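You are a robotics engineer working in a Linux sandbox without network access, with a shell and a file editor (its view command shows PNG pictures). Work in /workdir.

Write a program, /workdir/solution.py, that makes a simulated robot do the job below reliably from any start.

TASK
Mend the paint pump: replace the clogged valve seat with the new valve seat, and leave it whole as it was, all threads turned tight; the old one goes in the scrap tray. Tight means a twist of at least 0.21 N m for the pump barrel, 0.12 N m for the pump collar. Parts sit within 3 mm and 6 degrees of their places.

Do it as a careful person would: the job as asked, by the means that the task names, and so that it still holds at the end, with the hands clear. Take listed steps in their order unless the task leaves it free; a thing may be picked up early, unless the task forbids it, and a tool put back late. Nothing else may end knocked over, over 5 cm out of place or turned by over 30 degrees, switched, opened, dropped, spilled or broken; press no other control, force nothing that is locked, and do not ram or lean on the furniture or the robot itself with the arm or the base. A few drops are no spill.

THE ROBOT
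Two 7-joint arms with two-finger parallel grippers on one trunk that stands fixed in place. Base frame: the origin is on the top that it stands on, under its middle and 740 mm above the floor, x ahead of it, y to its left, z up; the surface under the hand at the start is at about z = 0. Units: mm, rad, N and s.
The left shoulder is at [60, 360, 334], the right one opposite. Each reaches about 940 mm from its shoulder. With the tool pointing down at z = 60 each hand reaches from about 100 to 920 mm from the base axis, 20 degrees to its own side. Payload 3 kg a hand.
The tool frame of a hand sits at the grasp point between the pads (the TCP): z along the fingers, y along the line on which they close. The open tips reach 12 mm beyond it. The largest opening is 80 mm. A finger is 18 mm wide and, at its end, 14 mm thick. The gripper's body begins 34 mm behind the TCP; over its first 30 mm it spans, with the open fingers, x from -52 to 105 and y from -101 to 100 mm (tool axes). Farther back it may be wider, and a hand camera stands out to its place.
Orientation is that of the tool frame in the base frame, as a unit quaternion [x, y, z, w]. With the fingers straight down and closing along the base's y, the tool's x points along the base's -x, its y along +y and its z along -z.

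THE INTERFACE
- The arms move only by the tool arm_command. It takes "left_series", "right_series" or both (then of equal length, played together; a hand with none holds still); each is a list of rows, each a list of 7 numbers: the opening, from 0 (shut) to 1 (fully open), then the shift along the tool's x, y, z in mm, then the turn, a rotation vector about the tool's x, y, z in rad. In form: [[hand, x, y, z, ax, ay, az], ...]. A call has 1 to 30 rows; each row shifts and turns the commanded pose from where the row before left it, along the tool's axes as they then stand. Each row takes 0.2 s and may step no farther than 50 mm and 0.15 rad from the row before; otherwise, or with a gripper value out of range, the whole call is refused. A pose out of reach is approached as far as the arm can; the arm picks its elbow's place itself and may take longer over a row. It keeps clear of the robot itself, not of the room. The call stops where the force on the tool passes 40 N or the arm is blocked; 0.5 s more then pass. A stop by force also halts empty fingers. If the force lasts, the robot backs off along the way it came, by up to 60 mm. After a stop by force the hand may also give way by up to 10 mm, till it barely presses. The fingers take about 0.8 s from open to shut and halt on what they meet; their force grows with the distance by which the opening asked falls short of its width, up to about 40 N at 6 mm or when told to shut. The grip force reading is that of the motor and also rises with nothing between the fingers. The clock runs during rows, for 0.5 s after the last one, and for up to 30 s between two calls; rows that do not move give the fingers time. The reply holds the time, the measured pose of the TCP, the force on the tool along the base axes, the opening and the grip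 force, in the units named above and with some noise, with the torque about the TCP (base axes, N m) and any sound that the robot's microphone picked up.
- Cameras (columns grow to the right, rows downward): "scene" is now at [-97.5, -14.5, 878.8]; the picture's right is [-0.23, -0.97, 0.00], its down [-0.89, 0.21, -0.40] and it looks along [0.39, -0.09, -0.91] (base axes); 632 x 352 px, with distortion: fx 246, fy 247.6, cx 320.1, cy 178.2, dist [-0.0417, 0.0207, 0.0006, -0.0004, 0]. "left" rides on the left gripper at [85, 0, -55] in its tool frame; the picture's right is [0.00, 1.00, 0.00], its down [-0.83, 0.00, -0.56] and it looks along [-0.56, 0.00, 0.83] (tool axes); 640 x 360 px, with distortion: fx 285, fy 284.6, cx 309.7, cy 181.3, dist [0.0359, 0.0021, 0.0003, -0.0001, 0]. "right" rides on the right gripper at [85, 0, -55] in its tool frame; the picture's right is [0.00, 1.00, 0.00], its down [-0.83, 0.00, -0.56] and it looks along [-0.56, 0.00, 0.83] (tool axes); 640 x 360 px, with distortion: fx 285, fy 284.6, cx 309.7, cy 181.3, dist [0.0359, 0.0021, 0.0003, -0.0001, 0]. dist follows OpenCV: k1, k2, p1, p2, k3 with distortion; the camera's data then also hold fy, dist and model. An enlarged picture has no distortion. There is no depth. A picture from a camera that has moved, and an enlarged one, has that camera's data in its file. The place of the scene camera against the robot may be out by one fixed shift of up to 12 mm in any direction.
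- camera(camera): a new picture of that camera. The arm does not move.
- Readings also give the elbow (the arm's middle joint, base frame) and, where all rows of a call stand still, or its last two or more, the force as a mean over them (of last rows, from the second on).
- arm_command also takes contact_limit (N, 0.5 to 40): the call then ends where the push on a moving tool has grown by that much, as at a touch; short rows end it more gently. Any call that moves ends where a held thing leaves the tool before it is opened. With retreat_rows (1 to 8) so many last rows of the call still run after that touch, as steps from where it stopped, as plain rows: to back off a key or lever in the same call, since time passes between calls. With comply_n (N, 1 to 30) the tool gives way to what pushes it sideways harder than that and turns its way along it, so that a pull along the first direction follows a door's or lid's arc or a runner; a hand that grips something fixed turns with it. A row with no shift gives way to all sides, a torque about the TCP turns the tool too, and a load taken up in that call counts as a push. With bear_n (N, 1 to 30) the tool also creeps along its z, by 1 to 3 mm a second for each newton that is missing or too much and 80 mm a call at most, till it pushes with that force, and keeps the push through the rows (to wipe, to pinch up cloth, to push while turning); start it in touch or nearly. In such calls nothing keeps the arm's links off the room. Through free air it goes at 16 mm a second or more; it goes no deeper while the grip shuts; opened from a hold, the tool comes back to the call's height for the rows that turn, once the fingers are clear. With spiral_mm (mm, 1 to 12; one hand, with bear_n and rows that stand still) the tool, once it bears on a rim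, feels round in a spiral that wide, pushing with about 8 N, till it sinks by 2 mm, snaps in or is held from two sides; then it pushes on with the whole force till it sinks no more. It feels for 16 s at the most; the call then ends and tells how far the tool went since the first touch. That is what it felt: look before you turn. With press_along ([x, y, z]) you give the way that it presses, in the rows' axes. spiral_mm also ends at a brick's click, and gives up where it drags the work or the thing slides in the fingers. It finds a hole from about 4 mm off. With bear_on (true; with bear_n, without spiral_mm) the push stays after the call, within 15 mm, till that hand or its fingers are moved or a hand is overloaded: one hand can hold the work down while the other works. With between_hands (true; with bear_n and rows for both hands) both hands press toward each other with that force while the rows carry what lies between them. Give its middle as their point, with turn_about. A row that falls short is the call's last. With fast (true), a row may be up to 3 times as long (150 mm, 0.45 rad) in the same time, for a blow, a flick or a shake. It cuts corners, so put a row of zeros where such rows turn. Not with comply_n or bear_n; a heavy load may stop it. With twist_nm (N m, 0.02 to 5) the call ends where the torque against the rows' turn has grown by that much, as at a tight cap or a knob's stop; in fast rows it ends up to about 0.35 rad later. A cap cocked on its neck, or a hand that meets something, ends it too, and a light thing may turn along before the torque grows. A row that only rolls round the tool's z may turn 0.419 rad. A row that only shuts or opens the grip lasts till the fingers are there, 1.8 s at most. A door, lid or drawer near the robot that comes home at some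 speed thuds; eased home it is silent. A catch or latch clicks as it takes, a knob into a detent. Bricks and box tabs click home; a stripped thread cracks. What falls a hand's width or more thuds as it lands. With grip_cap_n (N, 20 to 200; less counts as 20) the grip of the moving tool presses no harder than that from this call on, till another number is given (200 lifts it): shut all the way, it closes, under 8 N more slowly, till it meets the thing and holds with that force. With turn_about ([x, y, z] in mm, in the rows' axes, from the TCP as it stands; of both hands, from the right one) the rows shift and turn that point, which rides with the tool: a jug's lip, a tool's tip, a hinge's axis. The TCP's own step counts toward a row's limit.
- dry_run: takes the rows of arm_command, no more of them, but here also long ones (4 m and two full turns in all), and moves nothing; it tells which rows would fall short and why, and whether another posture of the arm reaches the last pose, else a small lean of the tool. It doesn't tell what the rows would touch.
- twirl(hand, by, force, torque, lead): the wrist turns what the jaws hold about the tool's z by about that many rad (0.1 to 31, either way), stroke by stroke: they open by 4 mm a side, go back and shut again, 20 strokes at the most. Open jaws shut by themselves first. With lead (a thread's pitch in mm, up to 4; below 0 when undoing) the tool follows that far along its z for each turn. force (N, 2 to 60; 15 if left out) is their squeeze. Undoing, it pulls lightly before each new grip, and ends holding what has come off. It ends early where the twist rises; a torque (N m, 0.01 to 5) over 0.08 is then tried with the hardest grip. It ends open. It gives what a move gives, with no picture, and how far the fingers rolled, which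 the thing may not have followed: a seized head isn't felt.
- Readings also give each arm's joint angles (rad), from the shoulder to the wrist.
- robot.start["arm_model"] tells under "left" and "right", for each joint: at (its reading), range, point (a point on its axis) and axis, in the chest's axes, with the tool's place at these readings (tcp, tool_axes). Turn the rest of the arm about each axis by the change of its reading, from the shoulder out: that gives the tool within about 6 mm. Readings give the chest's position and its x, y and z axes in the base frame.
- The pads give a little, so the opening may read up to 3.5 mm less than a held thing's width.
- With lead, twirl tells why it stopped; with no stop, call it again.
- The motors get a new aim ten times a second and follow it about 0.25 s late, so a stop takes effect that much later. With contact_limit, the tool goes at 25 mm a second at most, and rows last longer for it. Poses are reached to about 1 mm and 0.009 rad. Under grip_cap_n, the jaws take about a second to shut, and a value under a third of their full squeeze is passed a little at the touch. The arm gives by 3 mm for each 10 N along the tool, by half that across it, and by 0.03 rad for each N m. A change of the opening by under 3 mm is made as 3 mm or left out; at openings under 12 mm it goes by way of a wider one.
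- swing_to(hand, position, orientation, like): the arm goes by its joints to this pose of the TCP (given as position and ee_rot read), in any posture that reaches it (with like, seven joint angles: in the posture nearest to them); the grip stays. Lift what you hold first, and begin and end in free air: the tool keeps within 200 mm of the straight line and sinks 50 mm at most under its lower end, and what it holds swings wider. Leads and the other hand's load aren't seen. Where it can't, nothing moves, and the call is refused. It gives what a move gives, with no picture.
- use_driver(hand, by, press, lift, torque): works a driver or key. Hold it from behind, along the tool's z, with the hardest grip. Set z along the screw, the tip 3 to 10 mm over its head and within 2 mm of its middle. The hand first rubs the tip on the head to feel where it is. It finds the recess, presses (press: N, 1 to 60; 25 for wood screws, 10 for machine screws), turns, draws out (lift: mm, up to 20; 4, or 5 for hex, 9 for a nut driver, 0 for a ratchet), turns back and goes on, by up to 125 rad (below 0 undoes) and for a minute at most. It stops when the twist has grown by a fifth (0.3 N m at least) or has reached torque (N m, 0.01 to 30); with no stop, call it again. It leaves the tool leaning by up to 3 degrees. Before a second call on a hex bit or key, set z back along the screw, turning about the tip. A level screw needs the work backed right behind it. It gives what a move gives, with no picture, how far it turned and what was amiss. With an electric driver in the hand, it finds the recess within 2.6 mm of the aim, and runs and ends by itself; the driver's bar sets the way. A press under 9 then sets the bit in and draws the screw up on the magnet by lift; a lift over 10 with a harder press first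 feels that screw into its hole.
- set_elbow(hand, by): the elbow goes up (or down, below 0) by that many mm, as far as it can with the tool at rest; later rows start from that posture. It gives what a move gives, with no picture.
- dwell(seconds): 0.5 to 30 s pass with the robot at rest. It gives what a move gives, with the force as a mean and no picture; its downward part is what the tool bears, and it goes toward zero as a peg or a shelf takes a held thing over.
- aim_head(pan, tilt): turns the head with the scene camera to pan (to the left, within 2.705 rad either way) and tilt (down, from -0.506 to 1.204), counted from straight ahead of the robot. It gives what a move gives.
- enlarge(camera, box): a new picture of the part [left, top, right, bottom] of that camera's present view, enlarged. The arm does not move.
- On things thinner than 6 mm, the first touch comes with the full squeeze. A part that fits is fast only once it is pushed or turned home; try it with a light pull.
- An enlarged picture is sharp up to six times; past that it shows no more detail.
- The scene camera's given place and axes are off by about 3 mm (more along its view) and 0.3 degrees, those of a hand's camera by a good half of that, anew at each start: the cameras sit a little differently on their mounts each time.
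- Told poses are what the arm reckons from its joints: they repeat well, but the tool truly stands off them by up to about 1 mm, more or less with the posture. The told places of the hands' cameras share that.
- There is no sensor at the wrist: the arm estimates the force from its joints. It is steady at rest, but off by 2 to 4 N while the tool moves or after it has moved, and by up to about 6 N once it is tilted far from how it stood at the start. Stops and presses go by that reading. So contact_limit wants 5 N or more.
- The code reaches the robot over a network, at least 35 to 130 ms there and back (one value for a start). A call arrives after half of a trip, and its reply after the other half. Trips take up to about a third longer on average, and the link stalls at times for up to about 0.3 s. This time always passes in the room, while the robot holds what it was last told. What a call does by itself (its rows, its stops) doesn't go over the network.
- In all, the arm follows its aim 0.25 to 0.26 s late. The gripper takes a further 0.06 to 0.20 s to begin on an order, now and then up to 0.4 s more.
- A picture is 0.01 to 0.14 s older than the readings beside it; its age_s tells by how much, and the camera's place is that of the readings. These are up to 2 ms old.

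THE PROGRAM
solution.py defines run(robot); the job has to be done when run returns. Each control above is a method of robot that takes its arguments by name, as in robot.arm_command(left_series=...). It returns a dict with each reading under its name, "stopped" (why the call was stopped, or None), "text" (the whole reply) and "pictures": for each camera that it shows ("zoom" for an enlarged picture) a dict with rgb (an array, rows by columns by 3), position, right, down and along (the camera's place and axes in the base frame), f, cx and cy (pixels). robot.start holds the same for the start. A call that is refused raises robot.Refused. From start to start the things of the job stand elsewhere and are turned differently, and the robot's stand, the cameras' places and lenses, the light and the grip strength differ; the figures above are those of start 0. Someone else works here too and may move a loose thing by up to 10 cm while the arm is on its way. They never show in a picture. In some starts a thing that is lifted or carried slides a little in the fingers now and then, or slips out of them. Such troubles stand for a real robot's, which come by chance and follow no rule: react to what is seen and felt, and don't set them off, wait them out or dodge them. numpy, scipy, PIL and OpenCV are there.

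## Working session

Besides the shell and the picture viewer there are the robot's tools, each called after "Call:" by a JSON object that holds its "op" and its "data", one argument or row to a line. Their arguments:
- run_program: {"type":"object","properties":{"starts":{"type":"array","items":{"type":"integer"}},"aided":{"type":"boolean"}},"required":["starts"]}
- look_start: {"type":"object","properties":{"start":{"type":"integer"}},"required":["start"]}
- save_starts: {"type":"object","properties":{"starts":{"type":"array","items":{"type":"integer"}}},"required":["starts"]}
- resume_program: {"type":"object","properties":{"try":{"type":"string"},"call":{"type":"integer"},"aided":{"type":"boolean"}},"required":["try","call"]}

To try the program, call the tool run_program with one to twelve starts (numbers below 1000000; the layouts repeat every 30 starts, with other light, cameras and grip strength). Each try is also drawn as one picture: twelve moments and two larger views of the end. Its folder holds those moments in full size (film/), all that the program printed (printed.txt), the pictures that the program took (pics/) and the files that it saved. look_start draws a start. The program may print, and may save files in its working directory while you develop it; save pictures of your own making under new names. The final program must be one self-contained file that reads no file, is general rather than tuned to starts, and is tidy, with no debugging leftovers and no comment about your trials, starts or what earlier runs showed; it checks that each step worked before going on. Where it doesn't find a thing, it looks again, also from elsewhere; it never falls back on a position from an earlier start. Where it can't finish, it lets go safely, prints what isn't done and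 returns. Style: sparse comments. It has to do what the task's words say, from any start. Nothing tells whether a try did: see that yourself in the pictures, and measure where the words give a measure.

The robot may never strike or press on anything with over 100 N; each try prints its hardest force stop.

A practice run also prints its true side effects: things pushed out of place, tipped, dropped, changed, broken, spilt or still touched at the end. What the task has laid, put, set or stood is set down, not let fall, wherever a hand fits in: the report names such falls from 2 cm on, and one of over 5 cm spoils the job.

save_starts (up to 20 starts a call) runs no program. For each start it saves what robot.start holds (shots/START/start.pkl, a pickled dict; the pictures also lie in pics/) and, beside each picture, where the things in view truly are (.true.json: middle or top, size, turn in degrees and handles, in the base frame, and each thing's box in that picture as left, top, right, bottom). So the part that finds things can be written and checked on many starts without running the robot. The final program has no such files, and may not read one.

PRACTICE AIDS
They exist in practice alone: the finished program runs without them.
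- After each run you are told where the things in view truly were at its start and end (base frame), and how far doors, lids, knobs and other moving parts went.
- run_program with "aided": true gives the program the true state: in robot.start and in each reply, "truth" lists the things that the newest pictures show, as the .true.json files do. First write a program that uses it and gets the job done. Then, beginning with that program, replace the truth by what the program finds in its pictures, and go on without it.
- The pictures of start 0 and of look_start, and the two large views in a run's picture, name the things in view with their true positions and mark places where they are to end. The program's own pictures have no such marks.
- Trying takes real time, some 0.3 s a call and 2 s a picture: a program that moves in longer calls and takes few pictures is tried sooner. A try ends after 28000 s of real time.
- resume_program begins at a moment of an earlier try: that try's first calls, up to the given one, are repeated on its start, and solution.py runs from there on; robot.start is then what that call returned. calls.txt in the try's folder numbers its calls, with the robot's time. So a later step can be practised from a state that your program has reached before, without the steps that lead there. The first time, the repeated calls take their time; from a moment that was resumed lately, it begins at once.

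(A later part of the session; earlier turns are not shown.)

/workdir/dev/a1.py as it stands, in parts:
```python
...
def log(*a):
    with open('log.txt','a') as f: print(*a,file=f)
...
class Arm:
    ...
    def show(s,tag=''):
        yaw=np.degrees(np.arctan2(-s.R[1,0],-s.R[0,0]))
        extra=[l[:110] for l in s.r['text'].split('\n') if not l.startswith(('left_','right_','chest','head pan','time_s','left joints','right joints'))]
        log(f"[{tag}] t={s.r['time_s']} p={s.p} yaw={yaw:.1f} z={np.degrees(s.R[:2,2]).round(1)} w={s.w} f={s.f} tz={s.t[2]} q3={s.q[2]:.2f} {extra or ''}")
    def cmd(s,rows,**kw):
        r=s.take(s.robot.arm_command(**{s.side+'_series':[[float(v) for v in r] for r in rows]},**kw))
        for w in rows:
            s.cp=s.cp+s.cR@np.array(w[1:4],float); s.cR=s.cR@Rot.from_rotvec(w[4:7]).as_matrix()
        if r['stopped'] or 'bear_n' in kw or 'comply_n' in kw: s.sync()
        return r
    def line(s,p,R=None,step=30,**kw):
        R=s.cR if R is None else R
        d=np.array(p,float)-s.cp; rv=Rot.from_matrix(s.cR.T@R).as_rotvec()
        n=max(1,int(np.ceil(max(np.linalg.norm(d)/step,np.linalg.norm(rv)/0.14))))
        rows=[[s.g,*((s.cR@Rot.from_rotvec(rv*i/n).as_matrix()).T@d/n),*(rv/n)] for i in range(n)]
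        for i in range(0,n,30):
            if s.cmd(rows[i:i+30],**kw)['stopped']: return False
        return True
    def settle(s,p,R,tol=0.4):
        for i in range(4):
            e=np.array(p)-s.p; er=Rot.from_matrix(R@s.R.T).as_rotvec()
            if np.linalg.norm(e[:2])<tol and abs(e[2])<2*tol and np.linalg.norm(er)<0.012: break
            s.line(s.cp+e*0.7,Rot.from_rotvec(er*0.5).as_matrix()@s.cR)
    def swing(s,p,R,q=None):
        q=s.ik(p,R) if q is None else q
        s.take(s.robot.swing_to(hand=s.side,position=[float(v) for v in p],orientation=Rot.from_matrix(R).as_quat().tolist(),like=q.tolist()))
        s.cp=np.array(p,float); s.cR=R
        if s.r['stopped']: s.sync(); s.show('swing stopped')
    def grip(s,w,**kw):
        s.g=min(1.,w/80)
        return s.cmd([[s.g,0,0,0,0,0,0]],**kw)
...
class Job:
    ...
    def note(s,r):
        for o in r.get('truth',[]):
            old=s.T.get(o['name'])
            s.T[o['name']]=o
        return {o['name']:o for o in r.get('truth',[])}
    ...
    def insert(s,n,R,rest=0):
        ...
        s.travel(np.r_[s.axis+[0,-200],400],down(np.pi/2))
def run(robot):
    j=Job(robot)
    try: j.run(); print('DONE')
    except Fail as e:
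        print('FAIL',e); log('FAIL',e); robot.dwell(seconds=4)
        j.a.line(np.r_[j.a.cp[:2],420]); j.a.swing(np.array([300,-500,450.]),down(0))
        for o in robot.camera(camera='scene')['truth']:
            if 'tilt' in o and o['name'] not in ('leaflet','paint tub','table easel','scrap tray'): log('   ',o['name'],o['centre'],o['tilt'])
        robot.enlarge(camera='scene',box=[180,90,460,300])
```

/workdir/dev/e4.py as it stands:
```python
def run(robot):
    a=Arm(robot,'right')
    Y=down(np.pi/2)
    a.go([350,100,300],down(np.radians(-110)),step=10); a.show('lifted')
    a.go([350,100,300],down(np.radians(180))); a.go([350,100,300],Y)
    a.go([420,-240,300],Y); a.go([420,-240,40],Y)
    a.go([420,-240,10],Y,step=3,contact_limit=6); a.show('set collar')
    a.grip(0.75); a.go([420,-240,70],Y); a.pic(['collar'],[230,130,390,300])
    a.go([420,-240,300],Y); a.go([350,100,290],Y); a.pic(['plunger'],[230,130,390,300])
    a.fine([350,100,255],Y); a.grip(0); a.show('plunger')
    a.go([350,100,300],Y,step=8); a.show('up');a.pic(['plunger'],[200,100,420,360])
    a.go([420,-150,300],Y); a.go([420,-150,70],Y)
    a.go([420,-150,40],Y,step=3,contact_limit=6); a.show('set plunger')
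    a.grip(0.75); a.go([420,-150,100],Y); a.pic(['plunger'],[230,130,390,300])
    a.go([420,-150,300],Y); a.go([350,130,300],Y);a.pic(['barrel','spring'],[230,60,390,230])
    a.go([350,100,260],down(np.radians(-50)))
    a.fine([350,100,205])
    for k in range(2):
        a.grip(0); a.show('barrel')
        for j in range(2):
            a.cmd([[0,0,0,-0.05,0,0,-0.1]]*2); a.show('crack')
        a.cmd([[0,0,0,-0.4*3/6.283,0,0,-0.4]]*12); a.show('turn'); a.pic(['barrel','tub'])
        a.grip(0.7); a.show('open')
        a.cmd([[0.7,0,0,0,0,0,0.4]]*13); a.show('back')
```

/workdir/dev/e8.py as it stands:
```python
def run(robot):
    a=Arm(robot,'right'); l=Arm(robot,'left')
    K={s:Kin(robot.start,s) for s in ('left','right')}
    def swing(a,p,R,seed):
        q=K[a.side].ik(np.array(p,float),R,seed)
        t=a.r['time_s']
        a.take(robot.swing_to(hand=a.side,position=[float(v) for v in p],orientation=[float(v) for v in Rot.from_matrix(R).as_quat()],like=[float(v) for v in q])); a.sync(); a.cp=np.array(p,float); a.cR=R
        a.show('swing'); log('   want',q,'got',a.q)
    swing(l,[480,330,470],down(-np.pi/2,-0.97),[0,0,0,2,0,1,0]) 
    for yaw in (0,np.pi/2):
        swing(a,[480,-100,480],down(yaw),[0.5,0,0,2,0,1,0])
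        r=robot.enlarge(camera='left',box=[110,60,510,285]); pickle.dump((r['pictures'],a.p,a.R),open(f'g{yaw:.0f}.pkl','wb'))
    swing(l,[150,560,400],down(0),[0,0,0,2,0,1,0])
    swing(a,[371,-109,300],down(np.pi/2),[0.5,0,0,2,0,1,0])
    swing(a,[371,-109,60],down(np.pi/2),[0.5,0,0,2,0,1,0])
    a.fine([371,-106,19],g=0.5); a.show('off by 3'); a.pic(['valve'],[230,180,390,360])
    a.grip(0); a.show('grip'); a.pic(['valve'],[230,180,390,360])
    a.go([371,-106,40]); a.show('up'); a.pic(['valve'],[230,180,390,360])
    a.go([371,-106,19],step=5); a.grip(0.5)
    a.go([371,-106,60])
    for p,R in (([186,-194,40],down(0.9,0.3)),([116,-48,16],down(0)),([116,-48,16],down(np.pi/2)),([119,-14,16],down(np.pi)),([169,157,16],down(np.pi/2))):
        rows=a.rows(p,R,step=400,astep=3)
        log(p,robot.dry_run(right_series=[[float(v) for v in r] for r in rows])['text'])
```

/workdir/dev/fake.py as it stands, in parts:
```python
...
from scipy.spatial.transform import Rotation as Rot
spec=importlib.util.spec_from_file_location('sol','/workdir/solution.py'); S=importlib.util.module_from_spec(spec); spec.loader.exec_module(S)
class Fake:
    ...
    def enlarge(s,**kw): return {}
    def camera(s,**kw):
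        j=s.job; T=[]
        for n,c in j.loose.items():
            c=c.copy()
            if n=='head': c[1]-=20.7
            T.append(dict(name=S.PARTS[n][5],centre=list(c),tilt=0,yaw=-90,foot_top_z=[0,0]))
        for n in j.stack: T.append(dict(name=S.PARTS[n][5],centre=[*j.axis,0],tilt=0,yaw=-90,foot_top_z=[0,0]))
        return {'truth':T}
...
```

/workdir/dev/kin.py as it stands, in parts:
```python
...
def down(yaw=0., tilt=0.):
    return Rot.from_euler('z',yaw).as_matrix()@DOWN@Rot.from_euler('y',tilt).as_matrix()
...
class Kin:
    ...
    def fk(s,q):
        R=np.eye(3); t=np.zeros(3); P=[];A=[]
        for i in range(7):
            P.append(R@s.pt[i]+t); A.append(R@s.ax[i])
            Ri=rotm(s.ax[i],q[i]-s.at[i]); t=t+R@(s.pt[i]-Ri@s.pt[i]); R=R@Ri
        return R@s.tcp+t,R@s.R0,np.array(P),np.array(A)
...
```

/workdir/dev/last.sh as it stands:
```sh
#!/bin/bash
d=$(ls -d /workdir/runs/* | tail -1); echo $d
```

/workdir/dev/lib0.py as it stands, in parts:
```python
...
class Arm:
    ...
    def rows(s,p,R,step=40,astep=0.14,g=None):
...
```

View /tmp/m1.png

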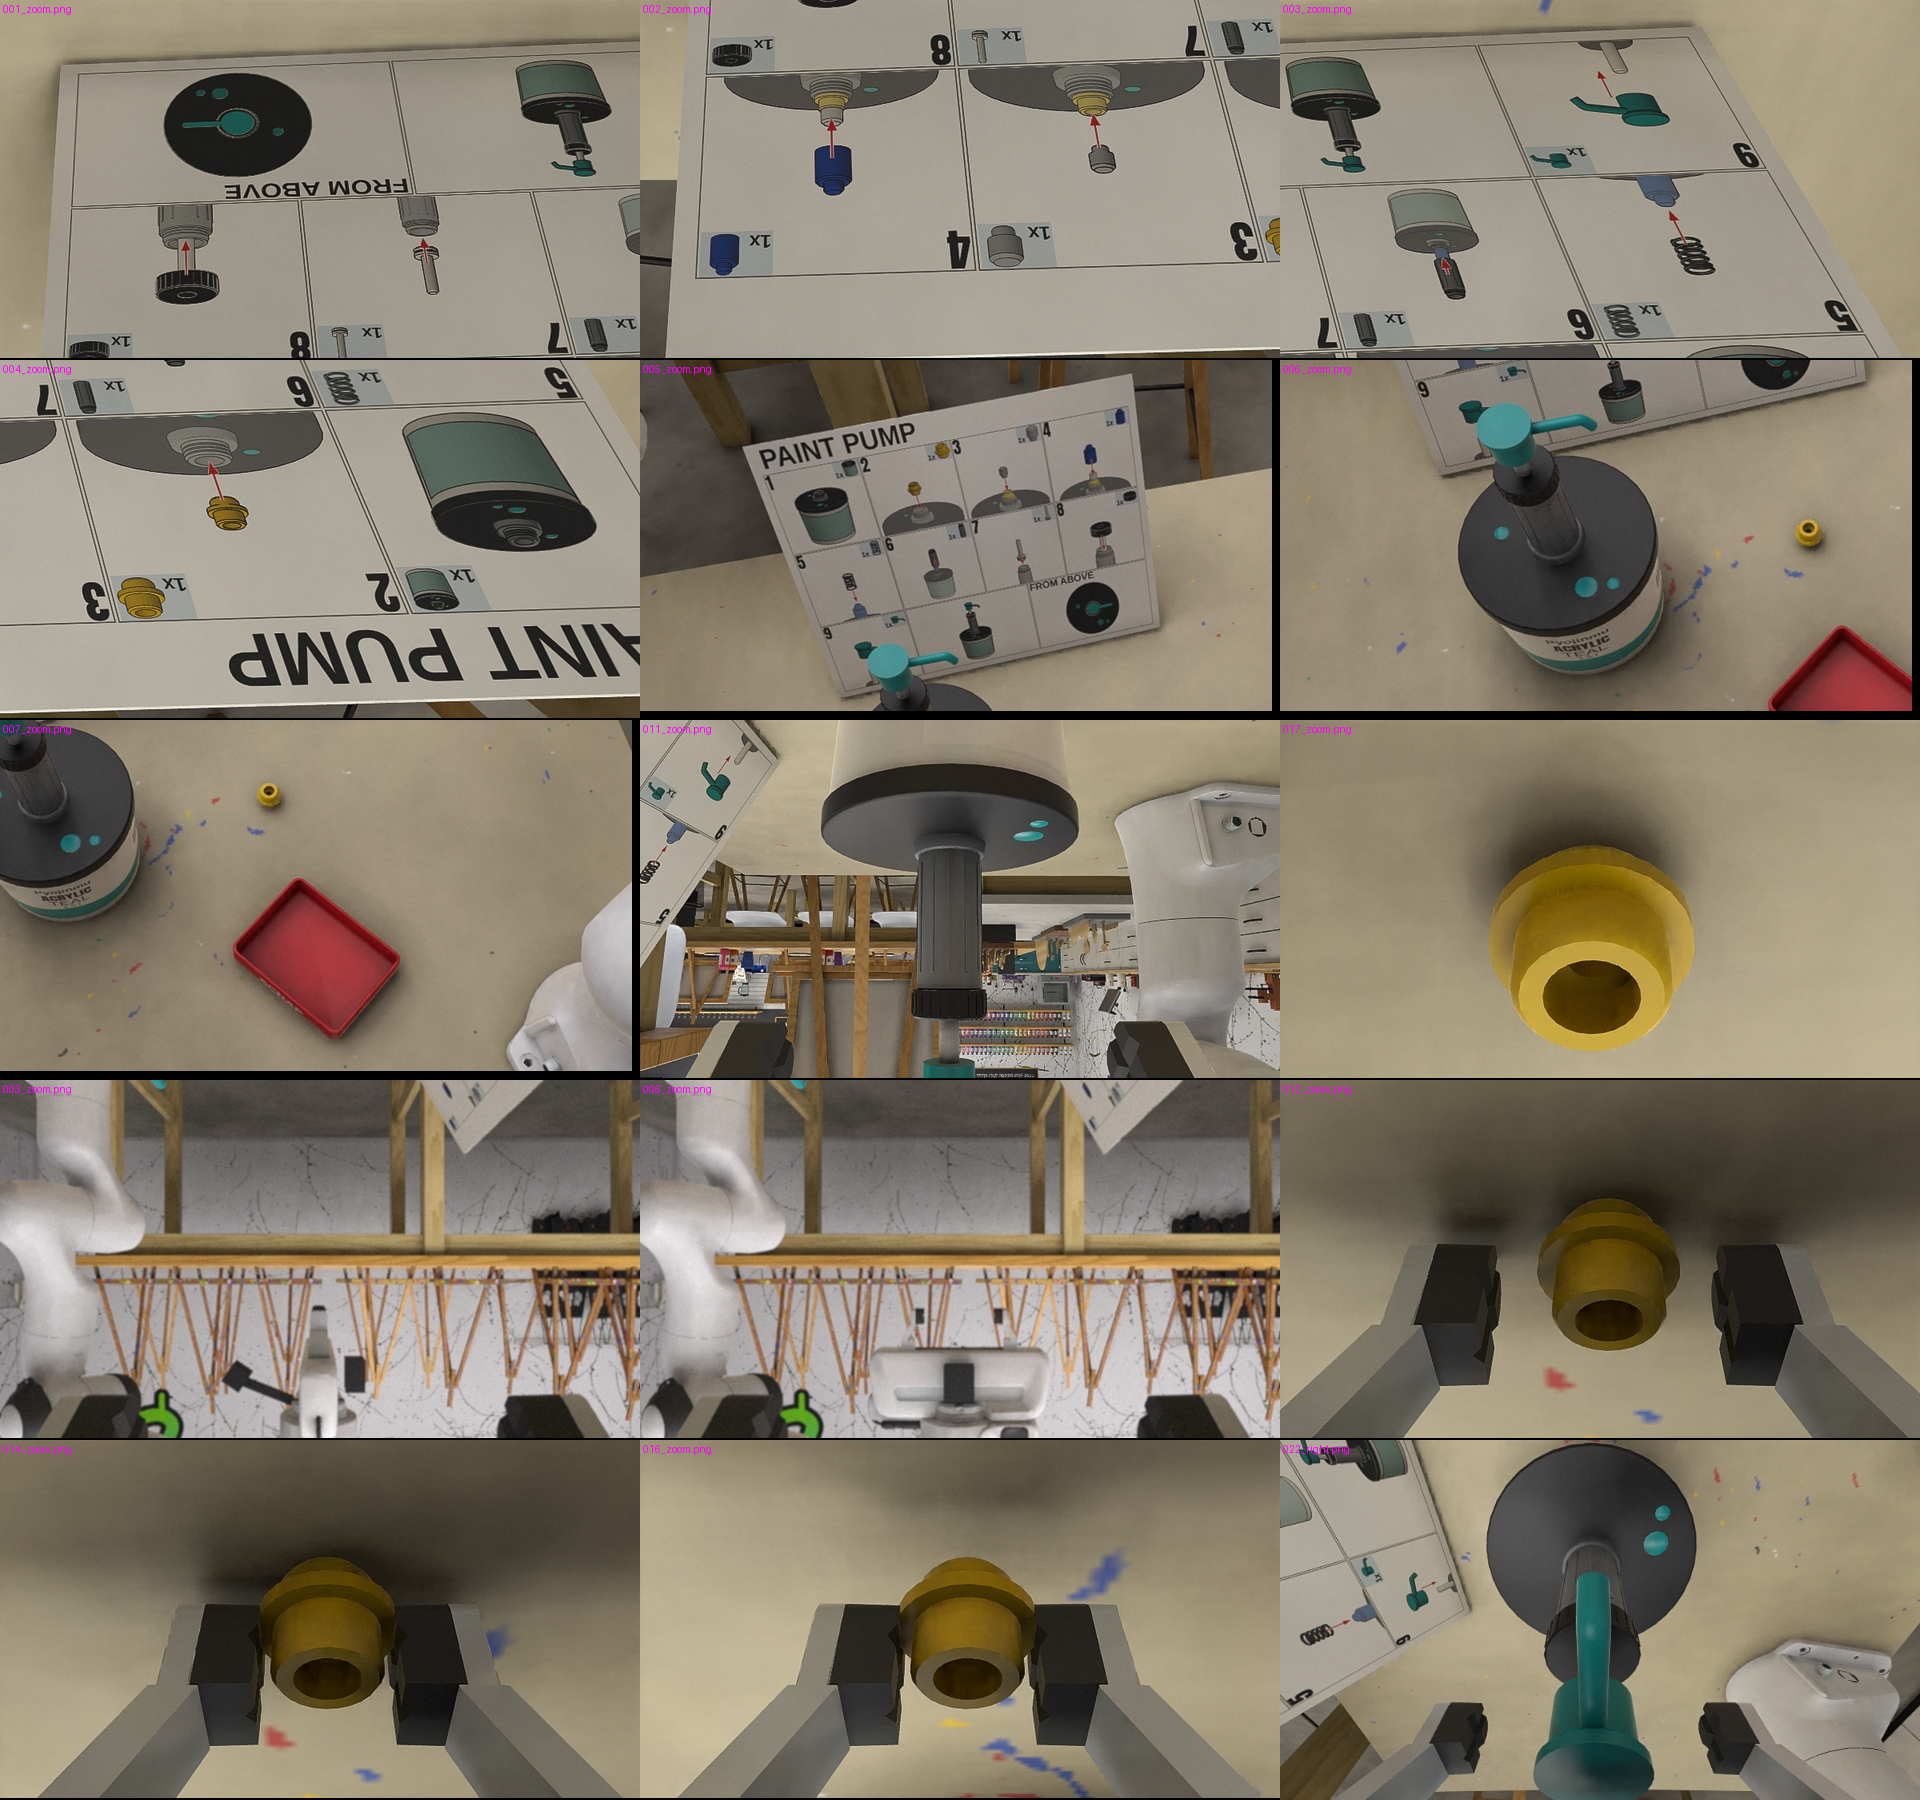

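```bash
cd /workdir; cat > /tmp/orb.py <<'E'
import sys; sys.path.insert(0,'dev')
from kin import *
st=pickle.load(open('/workdir/shots/0/start.pkl','rb'))
def ik(k,p,R,q,n=60):
    q=np.array(q,float); mid=k.rng.mean(1); half=(k.rng[:,1]-k.rng[:,0])/2
    for it in range(n):
        t,Q,P,A=k.fk(q)
        e=np.r_[(p-t)/300,Rot.from_matrix(R@Q.T).as_rotvec()]
        J=np.vstack([np.cross(A,t-P).T/300,A.T]); Ji=J.T@np.linalg.inv(J@J.T+1e-4*np.eye(6))
        u=(q-mid)/half
        d=Ji@e+(np.eye(7)-Ji@J)@(-0.5*u**5)*(it<n-8)
        q+=d*min(1,0.4/np.abs(d).max())
    return q if np.linalg.norm(e)<2e-3 else None
rs=np.random.RandomState(0)
for side in ('left','right'):
  k=Kin(st,side)
  for ax in ((200,150),(350,100),(300,150),(250,50)):
    print(side,ax)
    for phi in range(-180,180,30):
        R=down(np.radians(phi+180),np.pi/2)
        if phi==-180: print(' tool z',R[:,2],'tool x',R[:,0])
        best=None
        for t in range(8):
            q=ik(k,np.r_[ax,185],R,k.at+rs.randn(7)*[.8,.4,.8,.3,1.5,.6,1.2])
            if q is None: continue
            m=np.minimum(q-k.rng[:,0],k.rng[:,1]-q).min(); P=k.fk(q)[2]
            if P[3,2]>250 and (best is None or m>best[0]): best=(m,q,P[3],P[5])
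        if best and best[0]>0.1: print('  ',phi,round(best[0],2),best[1],best[2].round(),best[3].round())
E
python /tmp/orb.py
```

```text
left (200, 150)
 tool z [-1.  0. -0.] tool x [-0.  0.  1.]
   -180 0.62 [ 0.89  0.38 -0.37  2.42  0.59  1.95  0.09] [202. 232. 599.] [407. 158. 273.]
   -150 0.45 [-1.51 -0.82  1.9   2.59  1.05  2.34 -0.21] [123. 105. 529.] [388. 238. 271.]
   -120 0.11 [ 1.26  0.18 -1.11  2.93  1.22  1.77  0.06] [159. 293. 638.] [299. 332. 273.]
   -90 0.14 [ 1.7  -1.4  -2.57  2.83 -2.66 -0.43 -3.02] [145. 675. 318.] [211. 357.  98.]
   30 0.36 [ 0.43  0.62  1.2   2.68 -1.09  2.17  0.09] [217. 203. 574.] [ 25.  39. 273.]
   60 0.6 [ 0.56  0.55  0.91  2.44 -0.75  2.1   0.09] [201. 194. 578.] [103. -33. 273.]
   90 0.75 [ 0.91  0.45  0.35  2.29 -0.38  2.02 -0.01] [165. 179. 585.] [199. -57. 273.]
   120 0.82 [ 0.41  0.55  0.59  2.21 -0.13  2.05  0.24] [248. 228. 567.] [321. -19. 271.]
   150 0.76 [0.21 0.5  0.52 2.28 0.16 1.95 0.31] [261. 274. 577.] [393.  69. 269.]
left (350, 100)
 tool z [-1.  0. -0.] tool x [-0.  0.  1.]
   -180 1.06 [0.22 0.67 0.24 1.87 0.46 2.07 0.39] [309. 284. 531.] [557. 134. 266.]
   -150 0.9 [ 0.81  0.59 -0.56  2.14  0.99  2.1   0.22] [252. 220. 558.] [520. 220. 271.]
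   -120 0.55 [ 0.7   0.37 -0.52  2.49  1.33  1.83  0.26] [225. 274. 602.] [434. 291. 270.]
   -90 0.23 [-0.51  0.19  0.68  2.81  1.71  1.42  0.16] [194. 375. 632.] [336. 307. 272.]
   -60 0.11 [-1.34  1.02  1.3   2.92  2.21  0.76 -0.62] [202. 615. 480.] [291. 305. 257.]
   0 0.2 [-0.38 -0.86  1.78  2.84 -1.59  0.74 -0.03] [-143.  192.  527.] [143. 102. 273.]
   30 0.48 [ 0.36  0.47  0.92  2.56 -1.5   1.97 -0.24] [213. 233. 593.] [160.  14. 270.]
   60 0.83 [ 0.59  0.58  0.64  2.21 -1.08  2.09 -0.22] [222. 192. 563.] [230. -70. 271.]
   90 1.02 [ 0.99  0.63  0.07  1.92 -0.61  2.1  -0.29] [193. 145. 541.] [ 325. -107.  269.]
   120 0.88 [ 1.    0.75 -0.15  1.69 -0.21  2.25 -0.23] [220. 136. 509.] [436. -89. 271.]
   150 0.87 [0.27 0.81 0.43 1.67 0.06 2.26 0.35] [322. 252. 496.] [544.  22. 268.]
left (300, 150)
 tool z [-1.  0. -0.] tool x [-0.  0.  1.]
   -180 0.95 [ 0.99  0.63 -0.59  2.09  0.57  2.18 -0.03] [231. 184. 550.] [507. 148. 273.]
   -150 0.7 [ 0.84  0.49 -0.63  2.34  0.88  2.04  0.11] [234. 237. 582.] [474. 262. 272.]
   -120 0.38 [ 0.47  0.25 -0.4   2.65  1.16  1.76  0.19] [211. 319. 621.] [389. 338. 271.]
   30 0.32 [ 0.36  0.37  1.    2.72 -1.35  1.92 -0.13] [181. 241. 613.] [115.  56. 272.]
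   60 0.64 [ 0.43  0.53  0.83  2.4  -1.    2.09 -0.08] [224. 218. 578.] [191. -26. 273.]
   90 0.9 [ 0.43  0.62  0.67  2.14 -0.66  2.18  0.01] [255. 215. 553.] [301. -57. 273.]
   120 1.02 [ 1.04  0.59 -0.17  2.   -0.18  2.11 -0.19] [196. 158. 552.] [389. -38. 271.]
   150 1.0 [0.1  0.68 0.54 1.98 0.02 2.12 0.34] [308. 291. 535.] [494.  72. 268.]
left (250, 50)
 tool z [-1.  0. -0.] tool x [-0.  0.  1.]
   -180 0.96 [ 1.17  0.63 -0.57  2.08  0.81  2.16  0.12] [195. 155. 550.] [457.  61. 272.]
   -150 0.67 [-1.52 -0.88  1.98  2.36  1.34  2.4   0.06] [121.  93. 511.] [426. 158. 273.]
   -120 0.3 [ 0.99  0.23 -0.57  2.74  1.51  1.71  0.2 ] [173. 268. 626.] [338. 238. 271.]
   0 0.27 [ 0.81  0.25  0.79  2.77 -1.59  1.75 -0.2 ] [110. 222. 626.] [ 43.  67. 271.]
   30 0.6 [ 1.04  0.41  0.53  2.44 -1.16  1.9  -0.23] [120. 175. 596.] [ 61. -36. 271.]
   60 0.91 [ 1.19  0.53  0.25  2.13 -0.77  2.03 -0.24] [125. 140. 566.] [ 128. -119.  270.]
   90 0.94 [ 1.09  0.65  0.18  1.87 -0.42  2.19 -0.14] [167. 126. 535.] [ 238. -157.  272.]
   120 0.88 [ 0.88  0.71  0.17  1.77 -0.05  2.25  0.08] [220. 145. 521.] [ 359. -126.  273.]
   150 1.02 [0.47 0.69 0.36 1.88 0.27 2.11 0.37] [279. 215. 529.] [445. -26. 267.]
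right (200, 150)
 tool z [-1.  0. -0.] tool x [-0.  0.  1.]
   -180 0.98 [ 0.97  0.75 -0.05  1.72  1.06  1.97  0.55] [ 220. -135.  509.] [407. 104. 260.]
   -150 0.7 [0.96 1.02 0.11 1.21 0.69 2.3  0.6 ] [232. -99. 428.] [404. 210. 257.]
   -60 0.71 [ 1.57  1.02  0.01  1.21 -0.75  2.33 -0.56] [ 59. -48. 430.] [ 56. 306. 260.]
   -30 0.94 [ 1.38  0.78  0.36  1.72 -1.2   2.11 -0.49] [ 84. -82. 503.] [ -0. 217. 263.]
   0 0.88 [ 1.27  0.57  0.48  2.15 -1.59  1.84 -0.46] [  94. -127.  560.] [ -7. 111. 264.]
   30 0.61 [-0.25 -1.02  1.88  2.43 -1.6   0.61 -0.12] [-195. -214.  478.] [ 26.  37. 272.]
   60 0.13 [ 1.53  0.23 -0.09  2.65 -2.73  1.33 -0.08] [  74. -208.  623.] [103. -33. 273.]
   90 0.38 [-0.26  0.95  1.23  2.56  2.48  0.86 -0.59] [ 345. -356.  494.] [249. -57. 258.]
   120 0.61 [-0.2   0.83  1.17  2.43  1.67  0.79  0.15] [ 325. -336.  523.] [292. -36. 272.]
   150 0.89 [ 1.18  0.54 -0.31  2.14  1.53  1.77  0.46] [ 170. -156.  564.] [360.  13. 264.]
right (350, 100)
 tool z [-1.  0. -0.] tool x [-0.  0.  1.]
   -180 0.79 [0.67 0.94 0.02 1.37 0.88 2.17 0.62] [ 297. -169.  454.] [557.  49. 257.]
   -150 0.27 [0.64 1.45 0.56 0.52 0.33 2.63 0.85] [ 293. -133.  301.] [562. 146. 243.]
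   -90 0.45 [ 1.31  1.28 -0.19  0.76 -0.58  2.54 -0.68] [159. -49. 348.] [294. 307. 253.]
   -60 0.82 [ 1.22  0.91  0.16  1.44 -1.01  2.19 -0.57] [149. -74. 465.] [206. 256. 259.]
   -30 1.08 [ 1.59  0.65 -0.21  1.94 -1.19  1.67 -0.57] [  71. -105.  537.] [147. 162. 259.]
   0 0.73 [ 1.46  0.43 -0.08  2.3  -1.73  1.47 -0.39] [  90. -155.  586.] [143.  66. 266.]
   30 0.59 [-0.59 -0.99  1.9   2.45 -2.17  0.68  0.33] [-129. -140.  485.] [156.  21. 268.]
   60 0.15 [-0.56  1.18  1.23  2.57  2.72  1.01 -0.95] [ 358. -454.  429.] [ 309. -115.  236.]
   90 0.6 [-0.49  0.88  1.2   2.44  2.05  0.74 -0.16] [ 328. -416.  512.] [ 364. -107.  272.]
   120 0.78 [0.21 0.5  0.43 2.26 1.55 1.36 0.42] [ 265. -280.  575.] [423. -97. 265.]
   150 1.04 [ 0.8   0.69 -0.21  1.86  1.29  1.91  0.53] [ 255. -183.  527.] [507. -42. 261.]
right (300, 150)
 tool z [-1.  0. -0.] tool x [-0.  0.  1.]
   -180 0.8 [0.74 0.93 0.08 1.4  0.94 2.07 0.67] [ 279. -151.  457.] [507.  95. 254.]
   -60 0.69 [ 1.43  1.04  0.01  1.19 -0.91  2.25 -0.66] [104. -49. 424.] [150. 302. 254.]
   -30 0.97 [ 1.27  0.76  0.29  1.74 -1.32  1.98 -0.56] [119. -90. 508.] [ 97. 213. 260.]
   0 0.87 [ 1.46  0.51  0.04  2.17 -1.65  1.56 -0.47] [  82. -135.  570.] [ 93. 111. 264.]
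   30 0.68 [-0.51 -1.04  1.9   2.35 -1.94  0.59  0.14] [-152. -152.  471.] [114.  57. 272.]
   90 0.6 [-0.3   0.87  1.17  2.41  2.26  0.79 -0.29] [ 333. -364.  514.] [325. -57. 269.]
   120 0.77 [-0.05  0.67  0.87  2.26  1.55  1.05  0.37] [ 300. -308.  549.] [376. -45. 267.]
   150 1.07 [ 0.81  0.66 -0.07  1.9   1.35  1.77  0.56] [ 243. -177.  534.] [456.   6. 260.]
right (250, 50)
 tool z [-1.  0. -0.] tool x [-0.  0.  1.]
   -180 1.07 [ 0.76  0.66 -0.01  1.88  0.85  2.    0.44] [ 248. -183.  534.] [457.  13. 265.]
   -150 0.86 [0.69 0.87 0.27 1.53 0.42 2.22 0.48] [ 272. -158.  478.] [450. 118. 263.]
   -120 0.66 [ 0.84  1.    0.35  1.28 -0.01  2.46  0.29] [ 243. -111.  440.] [375. 217. 269.]
   -90 0.72 [ 1.2   0.91  0.14  1.4  -0.42  2.4  -0.21] [157. -77. 464.] [232. 257. 271.]
   -60 0.91 [ 1.21  0.76  0.31  1.73 -0.84  2.21 -0.32] [133. -94. 510.] [122. 215. 268.]
   -30 0.93 [ 1.06  0.61  0.56  2.11 -1.25  2.05 -0.34] [ 139. -130.  552.] [ 56. 128. 268.]
   0 0.55 [ 1.3   0.35  0.32  2.48 -1.58  1.68 -0.32] [  85. -178.  604.] [ 43.  22. 268.]
   30 0.35 [-0.17 -0.97  1.82  2.68 -1.88  0.66  0.18] [-193. -234.  497.] [ 63. -40. 272.]
   60 0.21 [-0.2  -1.06  1.91  2.83 -2.57  1.02  0.86] [-207. -226.  465.] [ 89. -96. 242.]
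   90 0.3 [-0.68  0.92  1.3   2.73  2.17  0.77 -0.41] [ 316. -465.  507.] [ 285. -157.  266.]
   120 0.45 [-0.38  0.54  1.03  2.59  1.51  1.12  0.26] [ 270. -367.  584.] [ 334. -141.  270.]
   150 0.79 [ 1.12  0.51 -0.47  2.24  1.34  1.91  0.35] [ 189. -180.  574.] [414. -80. 268.]
```

```bash
cd /workdir; cat > dev/e10.py <<'E'
def ik7(k,p,R,q,n=80):
    q=np.array(q,float); mid=k.rng.mean(1); half=(k.rng[:,1]-k.rng[:,0])/2
    for it in range(n):
        t,Q,P,A=k.fk(q)
        e=np.r_[(p-t)/300,Rot.from_matrix(R@Q.T).as_rotvec()]
        J=np.vstack([np.cross(A,t-P).T/300,A.T]); Ji=J.T@np.linalg.inv(J@J.T+1e-4*np.eye(6))
        u=(q-mid)/half
        d=Ji@e+(np.eye(7)-Ji@J)@(-0.5*u**5)*(it<n-8)
        q+=d*min(1,0.4/np.abs(d).max())
    return q if np.linalg.norm(e)<2e-3 else None
def run(robot):
    j=Job(robot); a=j.a; l=j.l; ax=np.array([350,99.5]); th=np.radians(85)
    l.swing(np.array([350,560,450.]),down(0))
    def look():
        T=j.note(robot.camera(camera='scene')); T.update(j.note(robot.camera(camera='right'))); log('     ',[(n,T[n]['centre'],T[n]['yaw']) for n in T if 'tilt' in T[n] and n!='leaflet'])
    def pose(psi,z,back=0):
        R=down(np.radians(psi),th); return np.r_[ax,z]-R[:,2]*(3+back),R
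    def orbit(p0,p1,z0,z1,back=0):
        n=int(np.ceil(abs(p1-p0)/8)); rows=[]; cp,cR=a.cp,a.cR
        for k in range(1,n+1):
            p,R=pose(p0+(p1-p0)*k/n,z0+(z1-z0)*k/n,back)
            rows.append([a.g,*(cR.T@(p-cp)),*Rot.from_matrix(cR.T@R).as_rotvec()]); cp,cR=p,R
        a.cmd(rows); a.show('orbit'); log('   q',a.q,'err',a.p-cp)
    z=185
    p,R=pose(150,z,30); q=ik7(a,p+UP*200,R,[1.59,0.65,-0.21,1.94,-1.19,1.67,-0.57]); a.grip(60)
    a.swing(p+UP*200,R,q); a.line(p); a.show('near'); look()
    for k in range(3):
        p,R=pose(150,z); a.line(p,R); a.settle(p,R); a.grip(0); a.show('grip')
        orbit(150,210,z,z+.5); z+=.5; look()
        a.grip(60); orbit(210,150,z,z)
    robot.enlarge(camera='scene',box=[180,90,340,200])
E
python - <<'E'
s=open('/workdir/dev/a1.py').read(); s=s[:s.index('def run(robot)')]
open('/workdir/dev/a1base.py','w').write(s)
open('/workdir/solution.py','w').write(s+open('/workdir/dev/e10.py').read())
E
```

```text
(no output)
```

Call:
{"op": "run_program", "data": {
  "starts": [0],
  "aided": true
}}

```text
start 0: the program crashed; ended at 3 s after 3 calls; force stops 0; side effects: none; picture: runs/015_start0/film.png
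truly, at the start (base frame, mm): valve seat middle [371.0, -109.0, 10.0], turned 58.0 degrees; pump barrel middle [350.0, 100.0, 178.0], turned -90.0 degrees; pump collar middle [350.0, 100.0, 222.0], turned -90.0 degrees; pump head middle [350.0, 79.0, 270.0], turned -90.0 degrees; pump scrap top [188.0, -114.0, 4.0], turned -144.0 degrees; leaflet middle [615.0, 11.0, 133.0], turned -88.0 degrees; paint tub middle [350.0, 100.0, 72.0], turned -90.0 degrees
truly, at the end (base frame, mm): valve seat middle [371.0, -109.0, 10.0], turned 58.0 degrees; pump barrel middle [350.0, 100.0, 178.0], turned -90.0 degrees; pump collar middle [350.0, 100.0, 222.0], turned -90.0 degrees; pump head middle [350.0, 79.0, 270.0], turned -90.0 degrees; pump scrap top [188.0, -114.0, 4.0], turned -144.0 degrees; leaflet middle [615.0, 11.0, 133.0], turned -88.0 degrees
Traceback (most recent call last):
  File "solution.py", line 319, in run
    a.swing(p+UP*200,R,q); a.line(p); a.show('near'); look()
    ~~~~~~~^^^^^^^^^^^^^^
  File "solution.py", line 88, in swing
    s.take(s.robot.swing_to(hand=s.side,position=[float(v) for v in p],orientation=Rot.from_matrix(R).as_quat().tolist(),like=q.tolist()))
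           ~~~~~~~~~~~~~~~~^^^^^^^^^^^^^^^^^^^^^^^^^^^^^^^^^^^^^^^^^^^^^^^^^^^^^^^^^^^^^^^^^^^^^^^^^^^^^^^^^^^^^^^^^^^^^^^^^^^^^^^^^^^^^^
Refused: it found no way there; nothing moved
```

```bash
cd /workdir; cat $(sh dev/last.sh)/log.txt
```

```text
cat: /workdir/runs/015_start0/log.txt: No such file or directory
```

```bash
cd /workdir; python - <<'E'
s=open('dev/e10.py').read()
s=s.replace("a=j.a; l=j.l;","a=j.l; l=j.a;").replace("[350,560,450.]","[350,-560,450.]").replace("camera='right'","camera='left'")
s=s.replace("pose(150,z,30)","pose(-155,z,30)").replace("[1.59,0.65,-0.21,1.94,-1.19,1.67,-0.57]","[0.36,0.47,0.92,2.56,-1.5,1.97,-0.24]").replace("pose(150,z)","pose(-155,z)").replace("orbit(150,210","orbit(-155,-125").replace("orbit(210,150","orbit(-125,-155").replace("range(3)","range(2)")
s=s.replace("p,R=pose(-155,z,30)","p,R=pose(-135,z,30)").replace("look()\n    for k","look(); orbit(-135,-155,z,z,30)\n    for k")
open('dev/e10.py','w').write(s)
open('/workdir/solution.py','w').write(open('dev/a1base.py').read()+s)
E
```

```text
(no output)
```

Call:
{"op": "run_program", "data": {
  "starts": [0],
  "aided": true
}}

```text
start 0: the program ran to its end; ended at 24 s after 22 calls; force stops 0; side effects: none; picture: runs/016_start0/film.png
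truly, at the start (base frame, mm): valve seat middle [371.0, -109.0, 10.0], turned 58.0 degrees; pump barrel middle [350.0, 100.0, 178.0], turned -90.0 degrees; pump collar middle [350.0, 100.0, 222.0], turned -90.0 degrees; pump head middle [350.0, 79.0, 270.0], turned -90.0 degrees; pump scrap top [188.0, -114.0, 4.0], turned -144.0 degrees; leaflet middle [615.0, 11.0, 133.0], turned -88.0 degrees; paint tub middle [350.0, 100.0, 72.0], turned -90.0 degrees
truly, at the end (base frame, mm): valve seat middle [371.0, -109.0, 10.0], turned 58.0 degrees; pump plunger middle [350.0, 100.0, 236.0], turned -94.0 degrees; pump barrel middle [350.0, 100.0, 179.0], turned -28.0 degrees; pump collar middle [350.0, 100.0, 223.0], turned -28.0 degrees; pump head middle [346.0, 80.0, 272.0], turned -101.0 degrees; pump scrap top [188.0, -114.0, 4.0], turned -144.0 degrees; paint tub middle [350.0, 100.0, 72.0], turned -90.0 degrees; leaflet middle [615.0, 11.0, 133.0], turned -88.0 degrees; scrap tray middle [188.0, -114.0, 14.0], turned -144.0 degrees
```

```bash
cd /workdir; cat $(sh dev/last.sh)/log.txt
```

```text
[near] t=8.2 p=[327.3  76.3 187.5] yaw=-134.8 z=[40.3 40.4] w=60.1 f=[-1.7 -0.1  0.7] tz=0.03 q3=0.94 
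      [('paint tub', [350.0, 100.0, 72.0], -90.0), ('scrap tray', [188.0, -114.0, 14.0], -144.0), ('pump plunger', [350.0, 101.0, 236.0], -94.0), ('pump barrel', [350.0, 100.0, 178.0], -90.0), ('pump collar', [350.0, 100.0, 222.0], -90.0), ('pump head', [346.0, 80.0, 272.0], -101.0)]
[orbit] t=9.7 p=[320.4  85.9 187.6] yaw=-158.8 z=[51.7 24.2] w=60.1 f=[-1.2 -0.8  0.2] tz=0.04 q3=1.04 
   q [ 0.32  0.39  1.04  2.62 -1.47  1.86 -0.27] err [ 0.19  0.29 -0.28]
[grip] t=12.4 p=[347.6  98.8 185. ] yaw=-154.6 z=[51.6 24.4] w=37.8 f=[-1.4  1.5  2.4] tz=0.1 q3=1.00 
[orbit] t=14.0 p=[348.2  97.2 185.5] yaw=-125.5 z=[32.8 46.7] w=37.8 f=[-0.6  2.   0.1] tz=-0.2 q3=0.88 
   q [ 0.37  0.59  0.88  2.28 -1.18  2.08 -0.21] err [-0.09  0.15 -0.26]
      [('pump plunger', [350.0, 100.0, 236.0], -94.0), ('pump barrel', [350.0, 100.0, 178.0], -60.0), ('pump collar', [350.0, 100.0, 223.0], -60.0), ('pump head', [346.0, 80.0, 272.0], -101.0), ('paint tub', [350.0, 100.0, 72.0], -90.0), ('scrap tray', [188.0, -114.0, 14.0], -144.0)]
[orbit] t=16.6 p=[347.5  98.1 185.6] yaw=-157.4 z=[51.8 23.9] w=59.8 f=[-1.  -0.6 -0.5] tz=-0.04 q3=1.02 
   q [ 0.25  0.37  1.02  2.64 -1.54  1.81 -0.28] err [ 0.21 -0.14 -0.16]
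[grip] t=19.2 p=[347.1  98.8 185.5] yaw=-155.3 z=[51.6 24.4] w=37.8 f=[-1.8  2.9  0.4] tz=-0.05 q3=1.02 
[orbit] t=20.6 p=[348.1  97.  185.6] yaw=-125.6 z=[33.  46.6] w=37.5 f=[-0.8  0.8 -1.1] tz=0.03 q3=0.89 
   q [ 0.36  0.6   0.89  2.28 -1.18  2.09 -0.2 ] err [-0.19 -0.05 -0.66]
      [('pump plunger', [350.0, 100.0, 236.0], -94.0), ('pump barrel', [350.0, 100.0, 179.0], -29.0), ('pump collar', [350.0, 100.0, 223.0], -29.0), ('pump head', [346.0, 80.0, 272.0], -101.0), ('paint tub', [350.0, 100.0, 72.0], -90.0), ('scrap tray', [188.0, -114.0, 14.0], -144.0)]
[orbit] t=23.4 p=[346.8  97.9 185.5] yaw=-156.3 z=[51.9 23.8] w=59.8 f=[-1.4 -0.8  0.2] tz=-0.03 q3=1.03 
   q [ 0.24  0.38  1.03  2.64 -1.54  1.82 -0.28] err [-0.49 -0.34 -0.76]
```

```bash
cd /workdir
python - <<'E'
from PIL import Image
a=Image.open('runs/012_start0/pics/003_zoom.png').crop((200,200,400,358)).resize((1000,790),Image.LANCZOS)
b=Image.open('runs/012_start0/pics/006_zoom.png').crop((220,200,420,358)).resize((1000,790),Image.LANCZOS)
m=Image.new('RGB',(2000,790)); m.paste(a,(0,0)); m.paste(b,(1000,0)); m.save('/tmp/m1.png')
E
cat runs/012_start0/pics/003_zoom.json; echo; cat runs/012_start0/calls.txt | head -8 | cut -c1-300; head -5 runs/012_start0/log.txt; ls runs/016_start0/film
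```

```text
{"position": [478.7, 424.2, 431.3], "right": [1.0, 0.0056, -0.0021], "down": [0.0021, -0.0042, 1.0], "along": [0.0056, -1.0, -0.0042], "f": 455.8, "cx": 319.4, "cy": 193.0, "age_s": 0.109}
1 3.6 s swing_to
2 4.8 s swing_to
3 4.9 s enlarge
4 7.8 s swing_to
5 7.9 s enlarge
6 10.1 s swing_to
7 12.0 s swing_to
8 13.8 s swing_to
[swing] t=3.6 p=[480.  330.2 470.7] yaw=-89.9 z=[  0.1 -47.3] w=80.0 gf=0.1 f=[ 0.2 -0.7  0. ] tq=[ 0.11 -0.04 -0.45]  
   want [-0.34 -0.35  0.    2.23  0.9   1.65 -2.02] got [-0.33 -0.35 -0.01  2.23  0.9   1.65 -2.02]
[swing] t=4.8 p=[479.2 -99.9 480.1] yaw=-0.1 z=[ 0.1 -0.1] w=80.0 gf=0.2 f=[0.1 0.1 0. ] tq=[-0.1   0.07  0.01]  
   want [ 0.55 -0.21  0.    1.93  0.    1.43  0.55] got [ 0.53 -0.21  0.03  1.93  0.    1.43  0.55]
[swing] t=7.8 p=[ 480. -100.  480.] yaw=90.3 z=[-0.2 -0. ] w=80.0 gf=0.0 f=[-0.4  0.2 -0.4] tq=[ 0.03 -0.09 -0.12]  
00_0s.png
01_6s.png
02_6s.png
03_8s.png
04_14s.png
05_14s.png
06_14s.png
07_14s.png
08_19s.png
09_21s.png
10_21s.png
11_24s.png
```

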